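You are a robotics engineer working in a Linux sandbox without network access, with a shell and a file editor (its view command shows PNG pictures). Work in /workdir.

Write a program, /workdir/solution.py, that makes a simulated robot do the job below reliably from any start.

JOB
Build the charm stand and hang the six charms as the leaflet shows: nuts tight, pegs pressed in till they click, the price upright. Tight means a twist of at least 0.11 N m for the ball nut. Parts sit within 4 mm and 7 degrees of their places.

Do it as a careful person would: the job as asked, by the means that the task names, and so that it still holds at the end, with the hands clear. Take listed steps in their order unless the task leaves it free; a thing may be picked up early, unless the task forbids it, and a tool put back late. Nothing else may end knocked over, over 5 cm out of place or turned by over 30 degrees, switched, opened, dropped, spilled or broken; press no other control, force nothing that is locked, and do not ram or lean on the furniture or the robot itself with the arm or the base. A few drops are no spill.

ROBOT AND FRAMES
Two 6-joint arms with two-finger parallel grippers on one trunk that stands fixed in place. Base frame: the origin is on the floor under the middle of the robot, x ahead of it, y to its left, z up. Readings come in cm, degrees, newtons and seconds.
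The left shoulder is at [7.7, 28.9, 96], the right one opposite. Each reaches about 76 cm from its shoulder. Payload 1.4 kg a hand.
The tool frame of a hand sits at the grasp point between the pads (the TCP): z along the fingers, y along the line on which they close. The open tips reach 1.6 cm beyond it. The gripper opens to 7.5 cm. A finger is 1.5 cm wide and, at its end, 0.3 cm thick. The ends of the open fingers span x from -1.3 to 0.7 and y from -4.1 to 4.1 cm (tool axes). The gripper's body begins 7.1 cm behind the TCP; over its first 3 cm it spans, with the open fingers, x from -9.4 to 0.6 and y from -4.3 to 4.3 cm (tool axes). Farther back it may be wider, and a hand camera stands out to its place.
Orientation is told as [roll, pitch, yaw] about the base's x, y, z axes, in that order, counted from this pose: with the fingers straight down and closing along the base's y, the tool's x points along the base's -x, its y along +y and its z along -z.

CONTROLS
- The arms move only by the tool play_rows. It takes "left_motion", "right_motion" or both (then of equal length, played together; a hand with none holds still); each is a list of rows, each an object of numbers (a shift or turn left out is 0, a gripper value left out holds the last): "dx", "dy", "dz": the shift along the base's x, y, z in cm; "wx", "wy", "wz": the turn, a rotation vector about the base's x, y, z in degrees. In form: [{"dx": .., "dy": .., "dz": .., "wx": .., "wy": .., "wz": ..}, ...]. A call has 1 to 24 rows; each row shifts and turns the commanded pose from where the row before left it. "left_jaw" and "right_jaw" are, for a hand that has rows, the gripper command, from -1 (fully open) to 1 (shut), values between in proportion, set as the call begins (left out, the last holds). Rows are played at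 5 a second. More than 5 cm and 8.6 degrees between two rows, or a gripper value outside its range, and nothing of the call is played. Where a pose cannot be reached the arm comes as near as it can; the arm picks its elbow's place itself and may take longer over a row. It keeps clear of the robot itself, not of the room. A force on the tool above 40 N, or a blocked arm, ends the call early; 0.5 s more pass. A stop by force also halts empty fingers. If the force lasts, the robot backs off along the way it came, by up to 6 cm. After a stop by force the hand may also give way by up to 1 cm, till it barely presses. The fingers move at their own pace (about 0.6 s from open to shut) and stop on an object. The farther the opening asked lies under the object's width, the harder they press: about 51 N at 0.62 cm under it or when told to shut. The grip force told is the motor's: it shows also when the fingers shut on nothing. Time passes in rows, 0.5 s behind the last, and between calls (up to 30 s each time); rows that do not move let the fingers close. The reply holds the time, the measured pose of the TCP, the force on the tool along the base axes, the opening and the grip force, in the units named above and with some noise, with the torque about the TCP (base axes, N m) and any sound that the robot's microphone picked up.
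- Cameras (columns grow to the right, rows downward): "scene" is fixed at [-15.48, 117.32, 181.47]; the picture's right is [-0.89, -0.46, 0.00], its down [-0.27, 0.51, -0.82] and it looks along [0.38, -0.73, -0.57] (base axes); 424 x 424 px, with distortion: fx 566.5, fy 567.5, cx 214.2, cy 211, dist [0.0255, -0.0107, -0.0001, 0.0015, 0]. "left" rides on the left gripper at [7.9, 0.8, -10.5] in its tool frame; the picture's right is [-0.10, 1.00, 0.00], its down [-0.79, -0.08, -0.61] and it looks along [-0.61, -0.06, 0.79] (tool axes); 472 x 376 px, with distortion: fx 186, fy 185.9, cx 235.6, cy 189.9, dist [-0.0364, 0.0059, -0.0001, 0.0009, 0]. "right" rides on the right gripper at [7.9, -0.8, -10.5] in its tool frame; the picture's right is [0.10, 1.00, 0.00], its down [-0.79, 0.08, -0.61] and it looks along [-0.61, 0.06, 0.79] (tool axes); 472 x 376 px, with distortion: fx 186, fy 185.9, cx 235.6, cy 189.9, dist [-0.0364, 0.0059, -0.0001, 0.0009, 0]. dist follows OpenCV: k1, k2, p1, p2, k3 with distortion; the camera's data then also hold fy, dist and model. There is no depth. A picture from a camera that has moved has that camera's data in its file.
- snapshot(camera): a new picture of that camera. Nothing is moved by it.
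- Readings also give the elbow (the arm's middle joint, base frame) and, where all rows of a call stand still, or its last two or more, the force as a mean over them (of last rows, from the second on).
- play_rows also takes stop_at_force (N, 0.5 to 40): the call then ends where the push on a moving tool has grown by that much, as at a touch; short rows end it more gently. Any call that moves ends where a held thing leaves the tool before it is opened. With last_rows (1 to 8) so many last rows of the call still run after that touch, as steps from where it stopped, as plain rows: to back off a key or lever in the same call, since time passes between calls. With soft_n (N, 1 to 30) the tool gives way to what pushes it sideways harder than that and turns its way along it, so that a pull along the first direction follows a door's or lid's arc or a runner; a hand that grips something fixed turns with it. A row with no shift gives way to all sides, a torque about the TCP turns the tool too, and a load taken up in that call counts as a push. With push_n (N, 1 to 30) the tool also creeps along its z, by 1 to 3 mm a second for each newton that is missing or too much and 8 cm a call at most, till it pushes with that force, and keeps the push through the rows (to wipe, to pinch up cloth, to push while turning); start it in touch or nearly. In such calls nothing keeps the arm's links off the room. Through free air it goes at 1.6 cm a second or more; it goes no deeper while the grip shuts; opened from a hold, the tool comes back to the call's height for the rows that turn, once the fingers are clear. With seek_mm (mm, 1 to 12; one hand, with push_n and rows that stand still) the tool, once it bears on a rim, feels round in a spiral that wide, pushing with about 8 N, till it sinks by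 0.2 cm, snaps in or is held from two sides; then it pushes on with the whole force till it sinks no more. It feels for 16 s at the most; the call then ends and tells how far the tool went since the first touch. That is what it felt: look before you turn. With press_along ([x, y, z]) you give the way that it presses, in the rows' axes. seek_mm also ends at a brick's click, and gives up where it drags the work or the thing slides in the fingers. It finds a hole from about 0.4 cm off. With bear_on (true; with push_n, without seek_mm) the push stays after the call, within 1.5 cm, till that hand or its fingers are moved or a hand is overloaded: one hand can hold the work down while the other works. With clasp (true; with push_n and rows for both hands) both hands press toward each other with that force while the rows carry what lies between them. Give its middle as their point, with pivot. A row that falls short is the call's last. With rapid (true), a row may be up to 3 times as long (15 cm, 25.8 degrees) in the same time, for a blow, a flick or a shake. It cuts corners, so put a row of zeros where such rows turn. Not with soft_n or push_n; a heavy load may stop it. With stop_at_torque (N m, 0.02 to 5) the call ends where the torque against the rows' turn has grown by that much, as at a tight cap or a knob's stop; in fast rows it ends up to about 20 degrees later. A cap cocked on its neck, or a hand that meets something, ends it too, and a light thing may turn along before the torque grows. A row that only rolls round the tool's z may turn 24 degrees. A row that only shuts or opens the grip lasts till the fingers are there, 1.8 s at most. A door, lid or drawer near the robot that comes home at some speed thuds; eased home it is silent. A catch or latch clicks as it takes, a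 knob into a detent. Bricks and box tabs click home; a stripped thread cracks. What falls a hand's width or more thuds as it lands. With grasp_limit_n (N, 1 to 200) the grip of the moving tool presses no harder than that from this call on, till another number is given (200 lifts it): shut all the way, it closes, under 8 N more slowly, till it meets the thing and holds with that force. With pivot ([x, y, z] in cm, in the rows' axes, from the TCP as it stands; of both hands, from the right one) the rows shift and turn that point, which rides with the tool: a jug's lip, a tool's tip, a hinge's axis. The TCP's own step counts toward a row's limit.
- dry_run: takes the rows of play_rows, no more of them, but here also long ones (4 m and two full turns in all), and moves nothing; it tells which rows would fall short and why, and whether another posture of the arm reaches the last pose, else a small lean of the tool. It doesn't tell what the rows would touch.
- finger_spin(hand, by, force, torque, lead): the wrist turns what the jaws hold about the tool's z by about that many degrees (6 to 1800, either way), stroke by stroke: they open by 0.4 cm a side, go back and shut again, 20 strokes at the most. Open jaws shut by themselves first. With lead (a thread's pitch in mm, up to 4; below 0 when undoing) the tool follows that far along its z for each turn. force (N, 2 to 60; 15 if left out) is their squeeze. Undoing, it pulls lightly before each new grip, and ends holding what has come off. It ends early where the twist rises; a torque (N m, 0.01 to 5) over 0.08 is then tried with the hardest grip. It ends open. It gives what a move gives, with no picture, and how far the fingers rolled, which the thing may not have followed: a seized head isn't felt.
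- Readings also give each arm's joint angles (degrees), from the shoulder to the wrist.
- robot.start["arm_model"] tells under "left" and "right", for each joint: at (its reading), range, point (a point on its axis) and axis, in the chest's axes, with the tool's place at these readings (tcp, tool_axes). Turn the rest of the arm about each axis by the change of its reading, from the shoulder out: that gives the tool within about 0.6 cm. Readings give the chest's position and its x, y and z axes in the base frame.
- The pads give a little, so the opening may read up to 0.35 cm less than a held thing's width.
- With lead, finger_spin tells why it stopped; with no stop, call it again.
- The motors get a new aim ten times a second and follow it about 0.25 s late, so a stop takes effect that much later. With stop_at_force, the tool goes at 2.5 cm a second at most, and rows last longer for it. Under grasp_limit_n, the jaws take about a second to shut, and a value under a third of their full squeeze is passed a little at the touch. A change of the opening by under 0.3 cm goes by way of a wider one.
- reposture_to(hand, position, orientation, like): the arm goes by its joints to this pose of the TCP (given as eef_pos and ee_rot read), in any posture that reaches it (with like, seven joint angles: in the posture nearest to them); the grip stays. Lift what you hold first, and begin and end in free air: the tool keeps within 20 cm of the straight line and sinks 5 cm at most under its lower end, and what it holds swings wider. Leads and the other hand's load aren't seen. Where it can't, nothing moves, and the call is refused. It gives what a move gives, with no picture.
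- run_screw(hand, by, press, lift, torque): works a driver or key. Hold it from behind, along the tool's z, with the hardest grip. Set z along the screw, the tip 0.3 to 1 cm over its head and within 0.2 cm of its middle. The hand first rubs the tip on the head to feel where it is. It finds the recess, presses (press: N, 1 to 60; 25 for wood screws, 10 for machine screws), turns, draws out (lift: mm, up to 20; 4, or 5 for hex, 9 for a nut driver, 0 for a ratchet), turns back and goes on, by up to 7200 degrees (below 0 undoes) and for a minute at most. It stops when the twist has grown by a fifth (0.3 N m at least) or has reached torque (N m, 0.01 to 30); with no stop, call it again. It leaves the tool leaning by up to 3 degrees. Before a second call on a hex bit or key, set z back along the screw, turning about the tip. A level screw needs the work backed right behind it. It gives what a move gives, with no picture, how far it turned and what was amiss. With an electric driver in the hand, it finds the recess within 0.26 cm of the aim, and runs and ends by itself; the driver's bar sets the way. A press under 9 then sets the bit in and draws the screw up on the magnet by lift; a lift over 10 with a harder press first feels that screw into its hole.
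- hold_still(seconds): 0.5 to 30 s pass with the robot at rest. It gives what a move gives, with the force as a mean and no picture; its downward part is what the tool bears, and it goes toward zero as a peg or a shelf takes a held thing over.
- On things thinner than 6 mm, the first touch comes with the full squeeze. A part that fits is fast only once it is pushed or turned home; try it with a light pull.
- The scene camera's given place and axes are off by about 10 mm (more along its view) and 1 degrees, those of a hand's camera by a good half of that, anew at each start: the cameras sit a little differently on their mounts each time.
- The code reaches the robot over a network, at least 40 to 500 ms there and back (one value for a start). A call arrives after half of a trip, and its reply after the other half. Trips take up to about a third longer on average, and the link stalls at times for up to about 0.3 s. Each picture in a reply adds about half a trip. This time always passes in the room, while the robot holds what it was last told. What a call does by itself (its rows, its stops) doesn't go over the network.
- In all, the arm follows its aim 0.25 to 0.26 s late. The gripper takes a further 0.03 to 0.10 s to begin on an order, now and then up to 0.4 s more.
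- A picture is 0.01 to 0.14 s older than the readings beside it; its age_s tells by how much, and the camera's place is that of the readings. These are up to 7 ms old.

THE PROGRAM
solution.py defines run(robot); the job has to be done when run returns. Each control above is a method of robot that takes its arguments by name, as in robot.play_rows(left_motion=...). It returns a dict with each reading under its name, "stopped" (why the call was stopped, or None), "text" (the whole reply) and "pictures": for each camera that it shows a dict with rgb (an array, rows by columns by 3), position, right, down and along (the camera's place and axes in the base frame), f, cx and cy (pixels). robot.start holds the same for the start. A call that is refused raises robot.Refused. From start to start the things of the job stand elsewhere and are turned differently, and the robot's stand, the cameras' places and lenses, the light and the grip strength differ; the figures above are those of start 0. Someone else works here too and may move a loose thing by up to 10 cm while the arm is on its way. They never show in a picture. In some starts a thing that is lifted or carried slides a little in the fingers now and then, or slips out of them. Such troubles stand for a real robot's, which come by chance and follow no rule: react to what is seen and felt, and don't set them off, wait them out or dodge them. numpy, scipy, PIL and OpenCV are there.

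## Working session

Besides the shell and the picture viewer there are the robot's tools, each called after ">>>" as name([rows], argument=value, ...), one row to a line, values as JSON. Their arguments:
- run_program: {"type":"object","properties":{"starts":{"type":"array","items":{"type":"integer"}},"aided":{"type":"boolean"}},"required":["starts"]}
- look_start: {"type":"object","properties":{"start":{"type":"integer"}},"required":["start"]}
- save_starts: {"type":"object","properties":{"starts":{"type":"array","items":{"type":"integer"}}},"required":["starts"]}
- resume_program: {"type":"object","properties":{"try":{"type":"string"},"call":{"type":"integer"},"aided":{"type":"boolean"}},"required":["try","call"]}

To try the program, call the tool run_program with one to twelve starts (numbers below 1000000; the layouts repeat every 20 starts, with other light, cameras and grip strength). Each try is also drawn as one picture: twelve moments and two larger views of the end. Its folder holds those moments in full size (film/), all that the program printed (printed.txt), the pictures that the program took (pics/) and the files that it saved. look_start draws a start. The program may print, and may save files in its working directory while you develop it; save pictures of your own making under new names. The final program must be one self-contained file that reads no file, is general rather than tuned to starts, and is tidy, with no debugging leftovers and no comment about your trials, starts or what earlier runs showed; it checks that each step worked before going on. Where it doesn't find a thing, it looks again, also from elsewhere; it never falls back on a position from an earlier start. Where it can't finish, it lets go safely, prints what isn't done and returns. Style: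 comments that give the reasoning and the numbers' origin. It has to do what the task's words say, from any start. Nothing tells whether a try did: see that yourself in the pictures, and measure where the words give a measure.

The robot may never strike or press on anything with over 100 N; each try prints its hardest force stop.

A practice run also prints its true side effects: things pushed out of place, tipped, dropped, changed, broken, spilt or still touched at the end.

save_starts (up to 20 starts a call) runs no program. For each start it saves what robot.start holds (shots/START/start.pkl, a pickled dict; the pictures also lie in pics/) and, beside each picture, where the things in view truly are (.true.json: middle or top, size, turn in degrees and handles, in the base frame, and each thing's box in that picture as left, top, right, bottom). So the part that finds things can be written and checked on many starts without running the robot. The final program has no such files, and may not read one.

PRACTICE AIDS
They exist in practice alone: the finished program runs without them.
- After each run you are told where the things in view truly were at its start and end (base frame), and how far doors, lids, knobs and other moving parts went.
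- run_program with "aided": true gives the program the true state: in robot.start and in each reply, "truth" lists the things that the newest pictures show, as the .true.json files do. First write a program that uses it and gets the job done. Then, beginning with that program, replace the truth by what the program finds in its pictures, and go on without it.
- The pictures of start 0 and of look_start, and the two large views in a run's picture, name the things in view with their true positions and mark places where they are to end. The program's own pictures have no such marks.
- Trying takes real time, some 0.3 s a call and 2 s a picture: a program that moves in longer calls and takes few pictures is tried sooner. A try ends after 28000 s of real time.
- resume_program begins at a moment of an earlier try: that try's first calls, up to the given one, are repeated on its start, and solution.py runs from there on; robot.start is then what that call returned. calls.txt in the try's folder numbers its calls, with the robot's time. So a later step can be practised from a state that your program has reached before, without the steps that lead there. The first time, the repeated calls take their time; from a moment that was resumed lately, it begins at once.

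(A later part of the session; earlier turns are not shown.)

```bash
cd /workdir; cat src/80_nuts.py; cat src/90_job.py
```

```text
# ---------------------------------------------------------------- the nuts
# The studs are too far off for the fingers to point down at them, so finger_spin is of no use.
# The hand lies nearly level instead and swings round the stud like a spanner.

NUT_MIDDLE, NUT_WIDTH = 1.1 * Z, 2.6
TIGHT = 0.16  # N m, safely over the 0.11 that is asked for


class Nuts(Seeking):
    """Starts the nuts on their studs and screws them down."""

    def catch_thread(self, name, seat, error):
        """Dips the nut onto the stud. If the thread has caught, the post follows a light pull."""
        self.bear_down(name, seat, error)
        low, before = self.review(name, seat), self[name].pose[2, 3]
        self.dip(name, seat, -0.7)
        self.jostle(self["rail"], 0.4)
        self.glance()
        rise = self[name].pose[2, 3] - before
        log("  pulled", low.ravel(), self.offsets(name, seat).ravel(), rise, truth("post"))  #D
        return (self.offsets(name, seat) - low)[:, 2] < rise / 2, low

    def start_nut(self, name, seat):
        hold = self.fetch(name, seat, lift=THREAD)
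        self.hover(name, seat)
        self.enter(name, seat, self.catch_thread)
        self.dip(name, seat, 0.8)
        self.let_go(name, seat, hold, short=THREAD)

    def spanner(self, name, yaw):
        return tool(apply(self[name].pose, NUT_MIDDLE), yaw, 83) @ pose((-0.05, 0, -0.3))

    def sweep(self, name):
        """The hand and the two headings of the widest swing round a nut, up to 90 degrees."""
        others, best = self.obstacles(HANDS), (0, None, [])
        for hand in HANDS:
            run = []
            for yaw in range(-150, 131, 5):
                q = self.aim_at(hand, self.spanner(name, yaw))
                run = run + [yaw] if leeway(q) > 12 and others.room(self.arm(hand, q, OPEN)[:3], 2) > 1.5 else []
                best = max(best, (len(run), hand, run), key=lambda found: found[0])
        count, hand, run = best
        if count < 5:
            raise Failed("out of reach")
        spare = max(run[-1] - run[0] - 90, 0) / 2
        return hand, run[-1] - spare, run[0] + spare

    def swing(self, hand, name, yaws, heights):
        """Commands that take the hand round the nut through these headings, at these heights over its grip."""
        poses = [shifted(self.spanner(name, yaw), height * Z) for yaw, height in np.broadcast(yaws, heights)]
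        return self.lead(hand, self.straight(hand, poses), 4.4)[0]

    def steady(self, hand, name):
        """The stand would turn with a tight nut, so this hand holds the other post if it can reach that."""
        post = max(POSTS, key=lambda post: gap(self[post].pose, self[name].pose)[0])
        for hold in self.holds(post, self[post].pose, 0 * Z, hands=[hand])[:1]:
            self.grab(post, hold, 12)
            self.busy.add(hand)
            return hold
        self.park(hand)
        return None

    def tighten(self, name):
        """Turns the nut clockwise until it is down and the twist has stopped the hand twice."""
        hand, first, last = self.sweep(name)
        nut, home = self[name], self.homes[name]
        steadying = self.steady(OTHER[hand], name)
        self.travel(hand, shifted(self.spanner(name, first), 2.5 * Z), NUT_WIDTH + GAP)
        self.exits[hand] = 2.5 * Z
        stops, misses, idle, sure = 0, 0, 0, False
        for stroke in range(45):
            if not sure or stroke % 3 == 0:
                self.look(hand)
            if gap(self.tools[hand].pose, self.spanner(name, first))[0] > 0.25:
                self.settle(hand, self.spanner(name, first), 0.25, 2)
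            # So light a grip slips before the thread can strip, but only well over the twist that is needed.
            self.jaws(hand, 0, grasp_limit_n=16 + 2 * min(idle, 3))
            turn, stopped, height = 0.0, False, nut.local[2, 3] - home[2, 3]
            if abs(self.width[hand] - NUT_WIDTH) < 0.35:
                before = self.tools[hand].pose
                stopped = self.play({hand: self.swing(hand, name, np.linspace(first, last, 10)[1:], 0)}, 1, stop_at_torque=TIGHT)
                turn = -rotvec(self.tools[hand].pose @ inv(before))[2]
            else:
                misses += 1
            log("STROKE", name, stroke, turn, stopped, self.width[hand], height, [(t[2], t[3]) for t in truth("nut")], truth("plinth"))  #D
            nut.local = shifted(home, max(height - PITCH * turn / 360, 0) * Z)
            stops += stopped and height < 0.15
            idle += height < 0.02 and turn > 0
            sure = turn > 0 and height > 0.08 and NUT_WIDTH - self.width[hand] < 0.25
            if stops > 1 or idle > 5 or misses > 5:
                break
            # The fingers open while the hand rests for three rows, and then go back over the rail.
            back = self.swing(hand, name, np.linspace(first - turn, first, 9)[[0, *range(9), 8]], [0.3, *[1.0] * 9, 0])
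            self.play({hand: [self.q[hand] + self.lag[hand].mean(0)] * 3 + back}, 2, {hand: NUT_WIDTH + GAP})
            self.jostle(nut, 0.15 if sure else 0.3)
            self.doubt(nut, [0, 0, 0.015, 0, 0, 0])
        self.leave(hand, 2.5 * Z)
        if steadying:
            self.leave(steadying.hand, steadying.approach)
        self.look(hand)
        if stops < 2 and idle < 6:
            raise Failed("it doesn't get tight")
        self.put(name, self["rail"], home, SEATED * [1, 1, 1, 0, 0, 0])
# ---------------------------------------------------------------- the job

TRIES = 5
MAY_SHIFT = 4.1  # a rack counts as out of place from 5 cm or 30 degrees
ASKEW = (0, 6, -6, 12, -12, 22, -22)  # how far from square a ring may go on


def stand_stretch(T):
    """With the plinth at T: by how many cm it is out of the hands' easy reach."""
    def distance(hand, x, y):
        return norm((apply(T, (x, y, 0)) - arm_base(hand))[:2])

    # The right wrist has to be squarely 12 cm before the leftmost ring.
    misses = [distance("right", POST_X - 0.9 - HANG - 12.2, peg_y(0)) - 56.5]
    for hand, side in SIDE.items():
        # Each hand has to reach the farthest peg's head, and to back the nearest peg without folding up.
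        misses.append(distance(hand, POST_X + PEG_END - 1.5, -side * peg_y(0)) - 69.5)
        misses.append(30 - distance(hand, POST_X, side * peg_y(0)))
        # To hold a peg from its own side, its arm has to come from 18 degrees beside the pegs' line.
        x, y, _ = apply(inv(T), arm_base(hand))
        misses.append(0.4 * (18 - math.degrees(math.atan2(side * y, -x))))
    return max(misses)


def rack_stretch(T):
    """The same for the kit rack: a wrist has to be 14 cm to one side of the header."""
    wrists = apply(T, [(RACKS["kit rack"]["header"][0], y, 0) for y in (14, -14)])
    return min(norm((wrist - arm_base(hand))[:2]) for wrist in wrists for hand in HANDS) - 52


def pinch(way, tilt, lean):
    """In the plinth's frame, the tool with one fingertip 0.9 cm deep in the slot and the other 0.5 cm outside the front."""
    turn = rot(lean * Y) @ rot(tilt * X) @ rot(way * Z) @ DOWN
    return pose((SLOT_X - 0.2, 0, PLINTH_TOP - 0.9), turn) @ pose((-0.15, -np.sign(turn[0, 1]) * (SLOT_WALL / 2 + 0.4), -1.7))


class Job(Pegs):
    """The leaflet's steps."""

    def hang(self, name, seat):
        """Threads the ring over the peg's head, which leaves 4 mm all round, and lowers it on the shaft."""
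        # If no grip does for both ends, the ring may also go on a little askew.
        hand = self.holder(name)
        starts = [] if hand else self.starts(name)
        options = []
        for turn in ASKEW:
            askew = seat._replace(local=seat.local @ pose(R=rot(turn * Z)))
            ends = self.end_holds(name, askew, slack=1.2, **dict(grips=[self.grip_on(name)], hands=[hand]) if hand else {})
            options.append((bool(ends if hand else cheapest(starts, ends)), any(end.hand == "right" for end in ends), askew))
            if options[-1][0]:
                break
        seat = max(options, key=lambda option: option[:2])[2]
        log("  askew", heading(seat.local))  #D
        hold = self.fetch(name, seat, slack=1.2)
        hand = hold.hand
        self.hover(name, seat)
        for height in (0.7, -1.3):
            self.settle(hand, self.tool_for(name, seat, height), 0.15)
            self.review(name, seat)
            log("  ring", self.offsets(name, seat).ravel())  #D
        self.settle(hand, self.tool_for(name, seat, -seat.depth), 0.2)
        self.review(name, seat)
        offset = (inv(self.goal(seat)) @ self[name].pose)[:3, 3]
        log("  ring", offset)  #D
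        if (np.abs(offset + [0, 0, 0.25]) > [0.8, 0.7, 0.95]).any():
            raise Failed("the ring isn't round the peg")
        seat = seat._replace(local=shifted(seat.local, seat.settles * Z))
        self.settle(hand, shifted(self.goal(seat), 0.1 * Z) @ inv(self[name].local), 0.15, 2)
        self.let_go(name, seat, hold, slack=1.2)

    def crown(self, name, seat):
        """The lower finger is under the header, so that is let go with its dowels half in."""
        hold = self.fetch(name, seat, lift=1.0, slack=0.4)
        hand = hold.hand
        self.hover(name, seat)
        aside = self.enter(name, seat, self.peck)
        self.move(hand, self.tool_for(name, seat, -0.95, aside), pace=0.4, free=False)
        self.let_go(name, seat, hold, slack=0.9, short=0.2)

    def square(self, name):
        """A ring turns freely on its peg. If a charm hangs askew, the fingers turn it back, from half the angle to half the other way."""
        charm, rail = self[name], self["rail"]
        ends = [(0, y, -3.4) for y in (1.5, -1.5)]
        for turns in range(4):
            self.doubt(charm, [0.3, 0.03, 0.03, 2, 2, 10])
            for hand in HANDS:
                if self.uncertainty(charm, rail)[5] > 2 and self.watch(hand, charm, rail, ends):
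                    self.look(hand)
            turn = wrap(heading(charm.local), 180)
            log("SQUARE", name, turn, self.uncertainty(charm, rail)[5], charm.seen, charm.agreement, charm.local[:3, 3] - self.homes[name][:3, 3], truth(name), truth("plinth"))  #D
            if abs(turn) < 4.5 + 0.5 * turns:
                return
            here, there = (rail.pose @ pose(T[:3, 3], rot(share * turn * Z)) for T, share in ((charm.local, 0.5), (self.homes[name], -0.5)))
            pair = cheapest(*(self.holds(name, T, 0 * Z, slack=1.2) for T in (here, there)))
            if not pair or turns == 3:
                break
            start, end = pair
            self.grab(name, start._replace(turn=pose(R=inv(charm.pose)[:3, :3] @ here[:3, :3]) @ start.turn), 20, 1.2)
            self.settle(end.hand, shifted(there, 0.1 * Z) @ end.turn @ end.grip.pose, 0.15, 2)
            self.put(name, rail, self.homes[name], SEATED)
            self.leave(end.hand, end.approach, 1.2)
        self.flaws.append(f"the {name} may hang askew")

    def true_up(self, name):
        """Once pulled forward, the loose posts stay leaning that way, so the shut fingertips nudge the header back."""
        plinth, others = self["plinth"], self.obstacles(HANDS)
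        face = (POST_X - 0.5, 0, PLINTH_TOP + POST + RAIL_HEIGHT + 2.5)
        ways = [(hand, tool(face, yaw, lean) @ pose((0.4, 0, -1.7))) for hand in HANDS for yaw in range(-30, 31, 15) for lean in (60, 70, 80)]
        ways = [(leeway(self.aim_at(hand, plinth.pose @ G)), hand, G) for hand, G in ways
                if others.room(self.arm(hand, self.aim_at(hand, plinth.pose @ shifted(G, -1.5 * X)), 0)) > 0.7]
        if not ways:
            raise NoWay("no room before the header")
        _, hand, G = max(ways, key=lambda way: way[0])
        for _ in range(3):
            self.travel(hand, plinth.pose @ shifted(G, -3 * X), 0.01)
            self.look(hand)
            self.exits[hand] = -3 * plinth.pose[:3, 0]
            self.move(hand, plinth.pose @ shifted(G, -X))
            for beyond in (0.5, -1.5):
                self.move(hand, plinth.pose @ shifted(G, beyond * X), pace=0.3, free=False)
            self.jostle(plinth, 0.2)
            self.sway(self.frame(), 0.9)
            self.watch(OTHER[hand], self[name], plinth, [2.5 * Z])
            self.glance()
            lean = apply(inv(plinth.pose) @ self[name].pose, 2.5 * Z)[0] - POST_X
            log("LEAN", lean, truth("header"), truth("rail"), truth("plinth"))  #D
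            if abs(lean) < 0.25:
                return
        self.flaws.append("the stand may lean")

    def turn_round(self, name):
        """A plinth that faces away has no room to be slid round, so it is lifted by the wall beside its slot.

        The fingers have to lean to reach the slot. They draw the plinth nearer by it, and so come upright."""
        plinth = self[name]
        if plinth.pose[:3, 0] @ plinth.pose[:3, 3] > 0:
            return
        others = self.obstacles(HANDS, [plinth])
        nearer = (plinth.pose @ pose(by * X) for by in (4, 3, 2, 1))
        near = next((T for T in nearer if self.clearance(apply(T, plinth.shape.skin), [plinth]).min() > 1.3), plinth.pose)
        goal = near @ HALF_TURN

        def leans(hand, T, way, tilt):
            for lean in range(0, 19, 2):
                postures = [self.aim_at(hand, shifted(T @ pinch(way, tilt, lean), up)) for up in (0 * Z, LIFT)]
                if all(leeway(q) > 12 and others.room(self.arm(hand, q, SLOT_WALL + 0.8)) > 0.1 for q in postures):
                    return lean
            return np.inf

        ways = [([leans(hand, T, way, tilt) for T in (plinth.pose, near, goal)], hand, way, tilt)
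                for hand in HANDS for way in (90, -90) for tilt in range(-15, 16, 5)]
        (first, second, last), hand, way, tilt = min(ways, key=lambda w: np.dot(w[0], [1, 2, 9]) + 0.5 * abs(w[3]))
        log("  TURN", first, second, last, hand, way, tilt, near[:2, 3])  #D
        if not np.isfinite(first + second + last):
            raise NoWay("the plinth's slot is out of reach")
        G = pinch(way, tilt, first)
        self.park(OTHER[hand])
        self.reach_in(name, hand, Grip(shifted(G, 1.6 * Z), SLOT_WALL, 0), 2 * Z, 0.8)
        for aside in (0, -0.2, 0.2, -0.4, 0.4):
            self.settle(hand, plinth.pose @ shifted(G, 1.3 * Z + aside * X), 0.1)
            self.move(hand, plinth.pose @ shifted(G, aside * X - 0.15 * Z), pace=0.4, free=False)
            self.look(hand)
            log("  pinch", aside, (inv(plinth.pose) @ self.tools[hand].pose)[:3, 3] - G[:3, 3])  #D
            if apply(inv(plinth.pose), self.tools[hand].pose[:3, 3])[2] < G[2, 3] + 0.45:
                break
        else:
            raise Failed("the finger doesn't go into the slot")
        # The plinth's friction holds the hand back by 1 cm. Only a grip to the slot's bottom bears its overhang.
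        G = pinch(way, tilt, second)
        self.jaws(hand, SLOT_WALL + 0.3)
        self.move(hand, near @ shifted(G, X - 0.8 * Z), pace=0.5, free=False)
        self.push({hand: (-4 * Z, self.tools[hand].pose[:3, 3])})
        self.wiggle(hand, 0.3)
        self.jaws(hand, 0, grasp_limit_n=200)
        self.ease(hand)
        T = self.tools[hand].pose @ inv(shifted(G, -0.3 * X))
        self.put(name, None, flat(*T[:2, 3], heading(near)), [0.2, 0.4, 0, 0, 0, 3])
        self.look(hand)
        log("  wall", self.width[hand], (inv(plinth.pose) @ self.tools[hand].pose)[:3, 3] - G[:3, 3], truth("plinth"))  #D
        T = inv(plinth.pose) @ self.tools[hand].pose
        if abs(self.width[hand] - SLOT_WALL) > 0.4 or T[2, 3] > G[2, 3] + 0.3 + 0.1 * self.whim:
            raise Failed("the fingers have no hold on it")
        self.origins[name], self.held[hand] = (None, plinth.pose), self.width[hand]
        G = turned(T, -second * Y, (SLOT_X - 0.9, 0, PLINTH_TOP - 0.5))  # squared by the pads
        self.put(name, self.tools[hand], inv(G), [0.15, 0.1, 0.3, 3, 5, 1])
        self.withdraw(hand, LIFT, 0.6)
        self.look(hand)
        self.travel(hand, shifted(goal, LIFT) @ inv(plinth.local))
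        for height in (1.2, -0.1):
            self.look(hand)
            self.move(hand, shifted(goal, height * Z) @ inv(plinth.local), pace=0.5, free=False)
        self.put(name, None, flat(*plinth.pose[:2, 3], heading(plinth.pose)), 0.3 * ON_TABLE)
        self.leave(hand, LIFT, 0.5)
        self.glance(hand)
        log("TURNED", plinth.pose[:2, 3], heading(plinth.pose), plinth.agreement, truth("plinth"))  #D

    def better_places(self, base, stretch, far, turn):
        """Poses, the best first, to which a thing can slide and be easier to reach: so far off and so much turned at most."""
        here, middle = base.pose, apply(base.pose, base.shape.solids[0][1])
        groups = [[(part.shape, part.pose) for part in self.family(thing)] for thing in self.things.values()
                  if thing.parent is None and thing is not base]
        # It keeps 1.2 cm from each other thing, or what less there is already.
        others = [(other, other.room([(base.shape, here)], 1.3) - 0.1) for other in map(Obstacles, groups + [self.fixed[4:]])]
        steps = np.linspace(-far, far, 2 * math.ceil(far) + 1)
        moves = [(dx, dy, angle) for dx, dy in itertools.product(steps, steps) if math.hypot(dx, dy) <= far
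                 for angle in range(-turn, turn + 1, 3)]
        places = [shifted(turned(here, angle * Z, middle), dx * X + dy * Y) for dx, dy, angle in moves]
        costs = np.maximum([stretch(T) for T in places], -3) + 0.2 * np.linalg.norm(moves * np.array([1, 1, 0.3]), axis=1)
        for i in np.argsort(costs)[:(costs < stretch(here) - 0.5).sum()]:
            way = (between(here, places[i], share) for share in (1, 0.7, 0.4, 0.2))
            if all(other.room([(base.shape, T)], 2) > least for T in way for other, least in others):
                yield places[i]

    def draw_near(self, name, handles, stretch, far, turn):
        """Slides a thing that is too far off to where the hands reach it, by one of the parts that stand in it."""
        base = self[name]
        if stretch(base.pose) < 0:
            return
        others = Obstacles(self.fixed[4:] + [(t.shape, t.pose) for t in self.things.values() if not t.under(base)])
        goals = itertools.islice(self.better_places(base, stretch, far, turn), 5)
        holds = [(handle, hold) for handle in handles if self[handle].parent is base
                 for hold in self.holds(handle, self[handle].pose, 0 * Z) if hold.grip.pose[2, 3] < 7]
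        for goal, (handle, hold) in itertools.product(goals if holds else (), holds):
            local = self.homes.get(handle, self[handle].local)
            q = self.aim_at(hold.hand, goal @ local @ hold.turn @ hold.grip.pose)
            if leeway(q) > 8 and others.room(self.arm(hold.hand, q, hold.grip.width + GAP)) > 0.3:
                break
        else:
            return
        log_from = base.pose  #D
        hand = hold.hand
        self.park(OTHER[hand])
        self.grab(handle, hold, 200)
        grip = inv(self[handle].pose) @ self.tools[hand].pose
        # The handle's play lets the thing trail by some degrees, which the second pull makes up for.
        for _ in range(2):
            self.move(hand, goal @ local @ grip, pace=0.8, free=False)
            T = self.tools[hand].pose @ inv(grip) @ inv(local)
            self.put(name, None, flat(*T[:2, 3], heading(T)), 0.3 * ON_TABLE)
            A = carry(local)[:, 5:] * 4
            self.cov[base.rows, base.rows] += A @ A.T
            self.glance()
            grip = inv(base.pose @ local) @ self.tools[hand].pose
        self.leave(hand, hold.approach)
        self.jostle(base, 0.3)
        self.glance()
        log("DRAWN", name, log_from[:2, 3], heading(log_from), goal[:2, 3], heading(goal), base.pose[:2, 3], heading(base.pose), truth(name))  #D

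    def rake(self, name):
        """Draws the peg rack back with the open fingers, which fit between the pegs, if it keeps the stand too far off."""
        rack, plinth = self[name], self["plinth"]
        goal = self.origins.setdefault(name, (None, rack.pose))[1] @ pose(-MAY_SHIFT * X)
        if stand_stretch(plinth.pose) < 0.5 or gap(rack.pose, goal)[0] < 1.5:
            return
        here, within_reach = rack.local, []
        for rack.local in (goal, here):
            within_reach.append(sum(bool(self.starts(peg)) for peg in RACKS[name]))
        if within_reach[0] < within_reach[1]:
            return
        # The fingers' straight edges come down 0.6 cm behind the rack's upper edge, with their tips 0.3 cm over the table.
        ways = [(hand, lean, tool((1.83 + 1.05 * math.tan(math.radians(lean)), 0, 0.3), 0, lean) @ pose((-0.7, 0, -1.7)))
                for hand in HANDS for lean in range(0, 36, 5)]
        hand, _, G = max(ways, key=lambda way: leeway(self.aim_at(way[0], np.array([rack.pose, goal]) @ way[2])).min() - 0.3 * way[1])
        self.reach_in(name, hand, Grip(G, OPEN, 0), LIFT)
        self.move(hand, goal @ pose(-0.6 * X) @ G, pace=0.5, free=False)
        self.put(name, None, goal, 0.4 * ON_TABLE)
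        self.withdraw(hand, self.exits.pop(hand) + goal[:3, 0])
        self.look(hand)
        log("RAKED", goal[:2, 3], rack.pose[:2, 3], truth("peg"), truth("rack"))  #D

    def recover(self):
        """Gets both hands clear after a step has gone wrong, and looks round."""
        for hand in HANDS:
            self.ease(hand)
            for thing in self.load(hand):
                if self.width[hand] < self.held[hand] - 0.4:
                    self.forget(thing.name)
            if not self.load(hand) and self.width[hand] > 0.3:
                self.jaws(hand, max(self.opening[hand], self.width[hand] + GAP * (self.opening[hand] == 0)), grasp_limit_n=200)
        self.busy.clear()
        for hand in list(self.exits):
            with contextlib.suppress(Failed):
                self.withdraw(hand, self.exits.pop(hand))
        self.rest()
        for thing in self.things.values():
            if thing.parent is None:
                self.jostle(thing, 0.3)
        for hand in HANDS:
            self.look(hand, wary=True)
        for hand in HANDS * 2:
            with contextlib.suppress(Failed):
                self.park(hand)
        for hand in HANDS:
            self.look(hand, wary=True)

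    def attempt(self, step, *args):
        """Does a step, if need be several times and in other ways. A part that is in place isn't fitted again."""
        seat = args[-1] if isinstance(args[-1], Seat) else None
        for tries in range(TRIES):
            self.whim = 0.7 * tries
            try:
                for name in list(self.lost):
                    self.find(name, seat)
                return None if seat and args[0] in self.homes else step(*args)
            except Failed as why:
                log("FAILED", step.__name__, args[:1], why, ">".join(f.name for f in traceback.extract_tb(why.__traceback__)[1:]))  #D
                with contextlib.suppress(Failed):
                    self.recover()
                if tries == TRIES - 1:
                    raise

    def steps(self):
        """Each step's name, method and arguments, in the leaflet's order."""
        stand_nearer = None, self.draw_near, "plinth", POSTS, stand_stretch, 12, 12
        yield "plinth", self.turn_round, "plinth"
        yield "left post", self.install, "post 0", post_seat(1)
        yield stand_nearer
        yield "right post", self.install, "post 1", post_seat(-1)
        yield "rail", self.bridge, "rail", rail_seat(*POSTS)
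        nuts = sorted(("nut 0", "nut 1"), key=lambda name: -self[name].pose[1, 3])
        for name, side in zip(nuts, HANDS):
            yield side + " nut on", self.start_nut, name, nut_seat(SIDE[side])
            yield side + " nut tight", self.tighten, name
        yield None, self.draw_near, "kit rack", ["price"], rack_stretch, 3.5, 21
        yield stand_nearer
        yield None, self.rake, "peg rack"
        yield stand_nearer
        yield "price", self.slot_in, "price", price_seat()
        for i in range(6):
            yield stand_nearer
            yield f"peg {i + 1}", self.press_peg, i + 1
        for i, name in enumerate(CHARMS):
            yield name, self.hang, name, charm_seat(i)
        for name in CHARMS:
            yield None, self.square, name
        yield "header", self.crown, "header", header_seat()
        yield "stand upright", self.true_up, "header"

    def finish(self):
        """Leaves both hands empty and clear, and returns the parts that are then seen not to be in place."""
        for hand in HANDS:
            with contextlib.suppress(Failed):
                if self.load(hand):
                    self.lay_down(hand)
        for hand in HANDS * 2:
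            with contextlib.suppress(Failed):
                self.park(hand)
        self.glance()
        return [name for name in self.homes if self[name].seen > 15 and self[name].agreement < 0.15]


def run(robot):
    job = Job(robot)
    try:
        job.survey()
    except Failed as why:
        print(f"Nothing is done: {why}.")
        return
    steps = list(job.steps())
    try:
        while steps:
            job.attempt(*steps[0][1:])
            del steps[0]
    except Failed as why:
        print(f"Not done ({why}):", ", ".join(what for what, *_ in steps if what))
    astray = job.finish()
    for flaw in job.flaws + [f"the {name} isn't seen in its place" for name in astray]:
        print("Not done:", flaw)
    if not (steps or job.flaws or astray):
        print("The stand is built and the charms are hung.")
```

```bash
cd /workdir; grep -n "DRAWN\|snapped\|RAKED\|STEP\|^== " runs/047_start317/log.txt | cut -c1-260 | head -n 30; awk -F'[][|]' '$2>=900 && $2<=975' runs/047_start317/log.txt | cut -c1-230 | tail -n 70; sed -n '940,975p' runs/047_start317/calls.txt | cut -c1-150
```

```text
25:[13|21] STEP plinth
28:[13|21] STEP left post
74:[47|74] STEP draw
88:[66|104] DRAWN plinth [53.86 -9.03] 9.63 [50.86 -9.03] -2.37 [51.12 -8.7 ] -1.13 []
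91:[66|104] STEP right post
138:[110|187] STEP rail
202:[174|301] STEP left nut on
236:[209|358] STEP left nut tight
290:[364|803] STEP right nut on
339:[411|880] STEP right nut tight
398:[562|1307] STEP draw
401:[562|1307] STEP draw
404:[562|1307] STEP draw
407:[562|1307] STEP draw
410:[562|1307] STEP price
443:[596|1360] STEP draw
446:[596|1360] STEP peg 1
511:[664|1468]   snapped 14
518:[671|1476] STEP draw
521:[671|1476] STEP peg 2
632:[789|1653]   snapped 18
640:[796|1662] STEP draw
643:[796|1662] STEP peg 3
680:[834|1726]   snapped 14
687:[841|1735] STEP draw
690:[841|1735] STEP peg 4
[903|1830]     line [ 0.   -0.06  0.01] [0.]
[903|1830]   touched [ 0.32 -0.11  0.02]
[905|1834] LOOK 234 left peg0:0.55/22 peg1:0.00/10 peg2:0.47/30
[906|1834] LOOK 235 right header:0.50/10 peg1:0.18/45 peg2:0.13/15 nut1:0.53/19
[906|1834]   rubbed [ 0.11  0.09 -0.23] -0.22 []
[908|1838] LOOK 236 right peg1:0.03/29 peg2:0.43/44 peg4:0.27/11
[911|1842] LOOK 237 left peg1:0.30/10 peg2:0.52/31
[912|1842] LOOK 238 right peg1:0.23/35 peg2:0.19/27
[912|1842]   pressed 7 [0.11 0.   0.03]
[913|1846]   !! play_rows stopped in row 6 (right hand): the arm was blocked (hand on something outside); the commanded pose is now the measured one
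[916|1850]   !! play_rows right hand out of reach, approached as far as the arm can: row 7 (row 7: the arm would meet the other arm; short by 1.2 cm and 3.0 degrees) | stopped in row 8 (right hand): the arm was blocked (hand on so
[919|1852] LOOK 239 left peg0:0.45/22 peg1:0.40/10 peg2:0.35/31
[920|1852] LOOK 240 right peg1:0.33/36 peg2:0.26/19
[920|1852]   pressed 18 [0.03 0.15 0.17]
[923|1856] LOOK 241 left peg0:0.45/20 peg1:0.67/9 peg2:0.44/27
[924|1856] LOOK 242 right peg1:0.14/43 peg2:0.21/19 peg4:0.47/19
[924|1856]   drawn [-1.01  0.28  0.1 ]
[927|1862]   watch 0.08 0.07 [  8.19  -2.32 -15.02]
[931|1872] LOOK 243 left peg0:0.50/18 peg1:0.78/9 peg2:0.22/23
[932|1872]    surprise rail 9.9 14.66 5.5
[932|1872] LOOK 244 right peg0:0.54/46 peg1:0.14/50 nut0:0.55/11
[932|1872] PECK peg 1 1 [False] [-0.11 -0.05  0.01] [ 0.11  0.09 -0.23] []
[932|1872]     line [-0.01  0.04 -0.26] [1.16]
[933|1874]     line [0.   0.06 0.07] [0.6]
[934|1875]     line [ 0.   -0.04  0.03] [0.45]
[935|1876]     line [ 0.   -0.03  0.02] [0.44]
[936|1877]     line [0.   0.03 0.01] [0.4]
[936|1877]   lined [-0.95  0.05  0.04] [0.07 0.07 0.09] elbow 123.45
[937|1879]     line [0.   0.19 0.09] [0.]
[938|1880]     line [0.   0.15 0.07] [0.07]
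[939|1882]     line [0.   0.05 0.06] [0.09]
[939|1882]   touched [0.33 0.06 0.05]
[941|1885] LOOK 245 left peg0:0.48/21 peg1:0.33/12
[942|1885] LOOK 246 right peg0:0.53/45 peg1:0.04/49 nut0:0.54/13 butterfly:0.58/12
[942|1885]   rubbed [-0.21 -0.49  0.02] 0.15 []
[945|1894] LOOK 247 right peg1:0.07/30 peg2:0.43/46 peg4:0.47/15
[948|1898] LOOK 248 left peg0:0.57/23 peg1:0.44/9 peg2:0.50/32
[949|1898] LOOK 249 right kitrack:0.50/6 peg0:0.50/56 peg1:0.12/34 peg2:0.20/25
[949|1898]   pressed 7 [0.58 0.1  0.04]
[950|1901]   !! play_rows left hand out of reach, approached as far as the arm can: row 4 (row 4: the arm would meet the other arm; short by 0.9 cm and 2.0 degrees) | stopped in row 5 (right hand): the arm was blocked (hand on som
[953|1906]   !! play_rows stopped in row 10 (right hand): the arm was blocked (hand on something outside); the commanded pose is now the measured one
[956|1908] LOOK 250 left peg0:0.50/22 peg1:0.40/10 peg2:0.28/29
[957|1908] LOOK 251 right post1:0.43/7 peg0:0.59/51 peg1:0.22/41 peg2:0.28/25
[957|1908]   pressed 18 [0.47 0.18 0.18]
[958|1911]   !! play_rows right hand out of reach, approached as far as the arm can: row 7 (row 7: the arm would meet the other arm; short by 0.7 cm and 2.0 degrees) | stopped in row 8 (right hand): the arm was blocked (hand on so
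[961|1916]   !! play_rows right hand out of reach, approached as far as the arm can: row 9 (row 9: the arm would meet the other arm; short by 2.0 cm and 5.0 degrees)
[961|1916] REFUSED reposture_to it found no way there; nothing moved
[961|1916] REFUSED reposture_to it found no way there; nothing moved
[962|1916]    strayed? plinth 0.0 0.09 (9.982369782274077, 7.24379952438801)
[962|1916]    strayed? kit rack 0.33 0.22 (0.177705782783869, 1.9274004323102525)
[962|1916] LOOK 252 left header:0.03/32 post0:0.53/34 peg1:0.78/9 peg4:0.00/65 rail:0.00/59 nut1:0.00/19
[963|1916]    strayed? plinth 0.06 0.36 (6.292090365234766, 2.2250287876712247)
[963|1916]    strayed? peg rack 0.0 0.23 (2.5657766115989205, 5.428481498224773)
[963|1916] LOOK 253 right plinth:0.03/158 kitrack:0.57/63 price:0.00/33 header:0.00/8 post0:0.34/29 post1:0.05/63 pegrack:0.00/60 peg0:0.12/41 peg2:0.15/47 peg3:0.00/23 peg4:0.00/16 rail:0.02/46 nut0:0.00/13
[963|1916]   pressed 28 [ 8.83 13.43  6.06]
[965|1920]   !! play_rows left hand out of reach, approached as far as the arm can: row 2 (row 2: the arm would meet the other arm; short by 0.6 cm and 0.0 degrees)
[965|1920] REFUSED reposture_to it found no way there; nothing moved
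[966|1920]    surprise kit rack 6.35 15.04 4.04
[966|1920]    strayed? plinth 0.0 0.07 (10.081751281407298, 5.993195077154453)
[966|1920] LOOK 254 left post0:0.46/24 peg1:0.67/12 peg4:0.00/61 rail:0.00/59 nut1:0.00/21
[967|1920]    strayed? plinth 0.04 0.2 (12.180692464789534, 2.9758920638877497)
[967|1920]    strayed? kit rack 0.03 0.32 (3.209360609726067, 2.481479605675827)
[967|1920]    strayed? peg rack 0.0 0.25 (11.858174547873386, 3.650241826171871)
[967|1920] LOOK 255 right plinth:0.00/161 kitrack:0.04/51 price:0.00/32 header:0.00/6 post0:0.06/31 post1:0.06/70 pegrack:0.00/92 peg0:0.19/32 peg2:0.13/46 peg3:0.00/56 peg4:0.00/13 rail:0.03/39 nut0:0.05/20
[967|1920]   drawn [ 8.44 12.44  6.76]
[969|1929]   !! play_rows heard: thud, thud, thud
[970|1930]   !! play_rows left hand out of reach, approached as far as the arm can: row 5 (row 5: the arm would meet the other arm; short by 0.5 cm and 1.0 degrees)
[971|1931]   watch 0.08 0.13 [ 2.12 14.31 -7.26]
[971|1931]   lenient route 0.15 0
[972|1940]   !! play_rows heard: thud
940 1885.0 s play_rows
941 1885.3 s snapshot
942 1885.8 s snapshot
943 1892.1 s play_rows
944 1893.5 s play_rows
945 1893.7 s snapshot
946 1895.9 s play_rows
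947 1897.9 s play_rows
948 1898.1 s snapshot
949 1898.7 s snapshot
950 1901.0 s play_rows
951 1901.9 s reposture_to
952 1902.9 s reposture_to
953 1905.7 s play_rows
954 1906.7 s reposture_to
955 1907.7 s reposture_to
956 1907.9 s snapshot
957 1908.4 s snapshot
958 1911.2 s play_rows
959 1912.1 s reposture_to
960 1913.2 s reposture_to
961 1915.8 s play_rows
962 1916.6 s snapshot
963 1917.5 s snapshot
964 1919.1 s play_rows
965 1920.3 s play_rows
966 1920.8 s snapshot
967 1921.5 s snapshot
968 1924.3 s play_rows
969 1928.6 s play_rows
970 1930.4 s play_rows
971 1931.4 s reposture_to
972 1939.6 s play_rows
973 1940.9 s play_rows
974 1941.9 s reposture_to
975 1946.5 s play_rows
```

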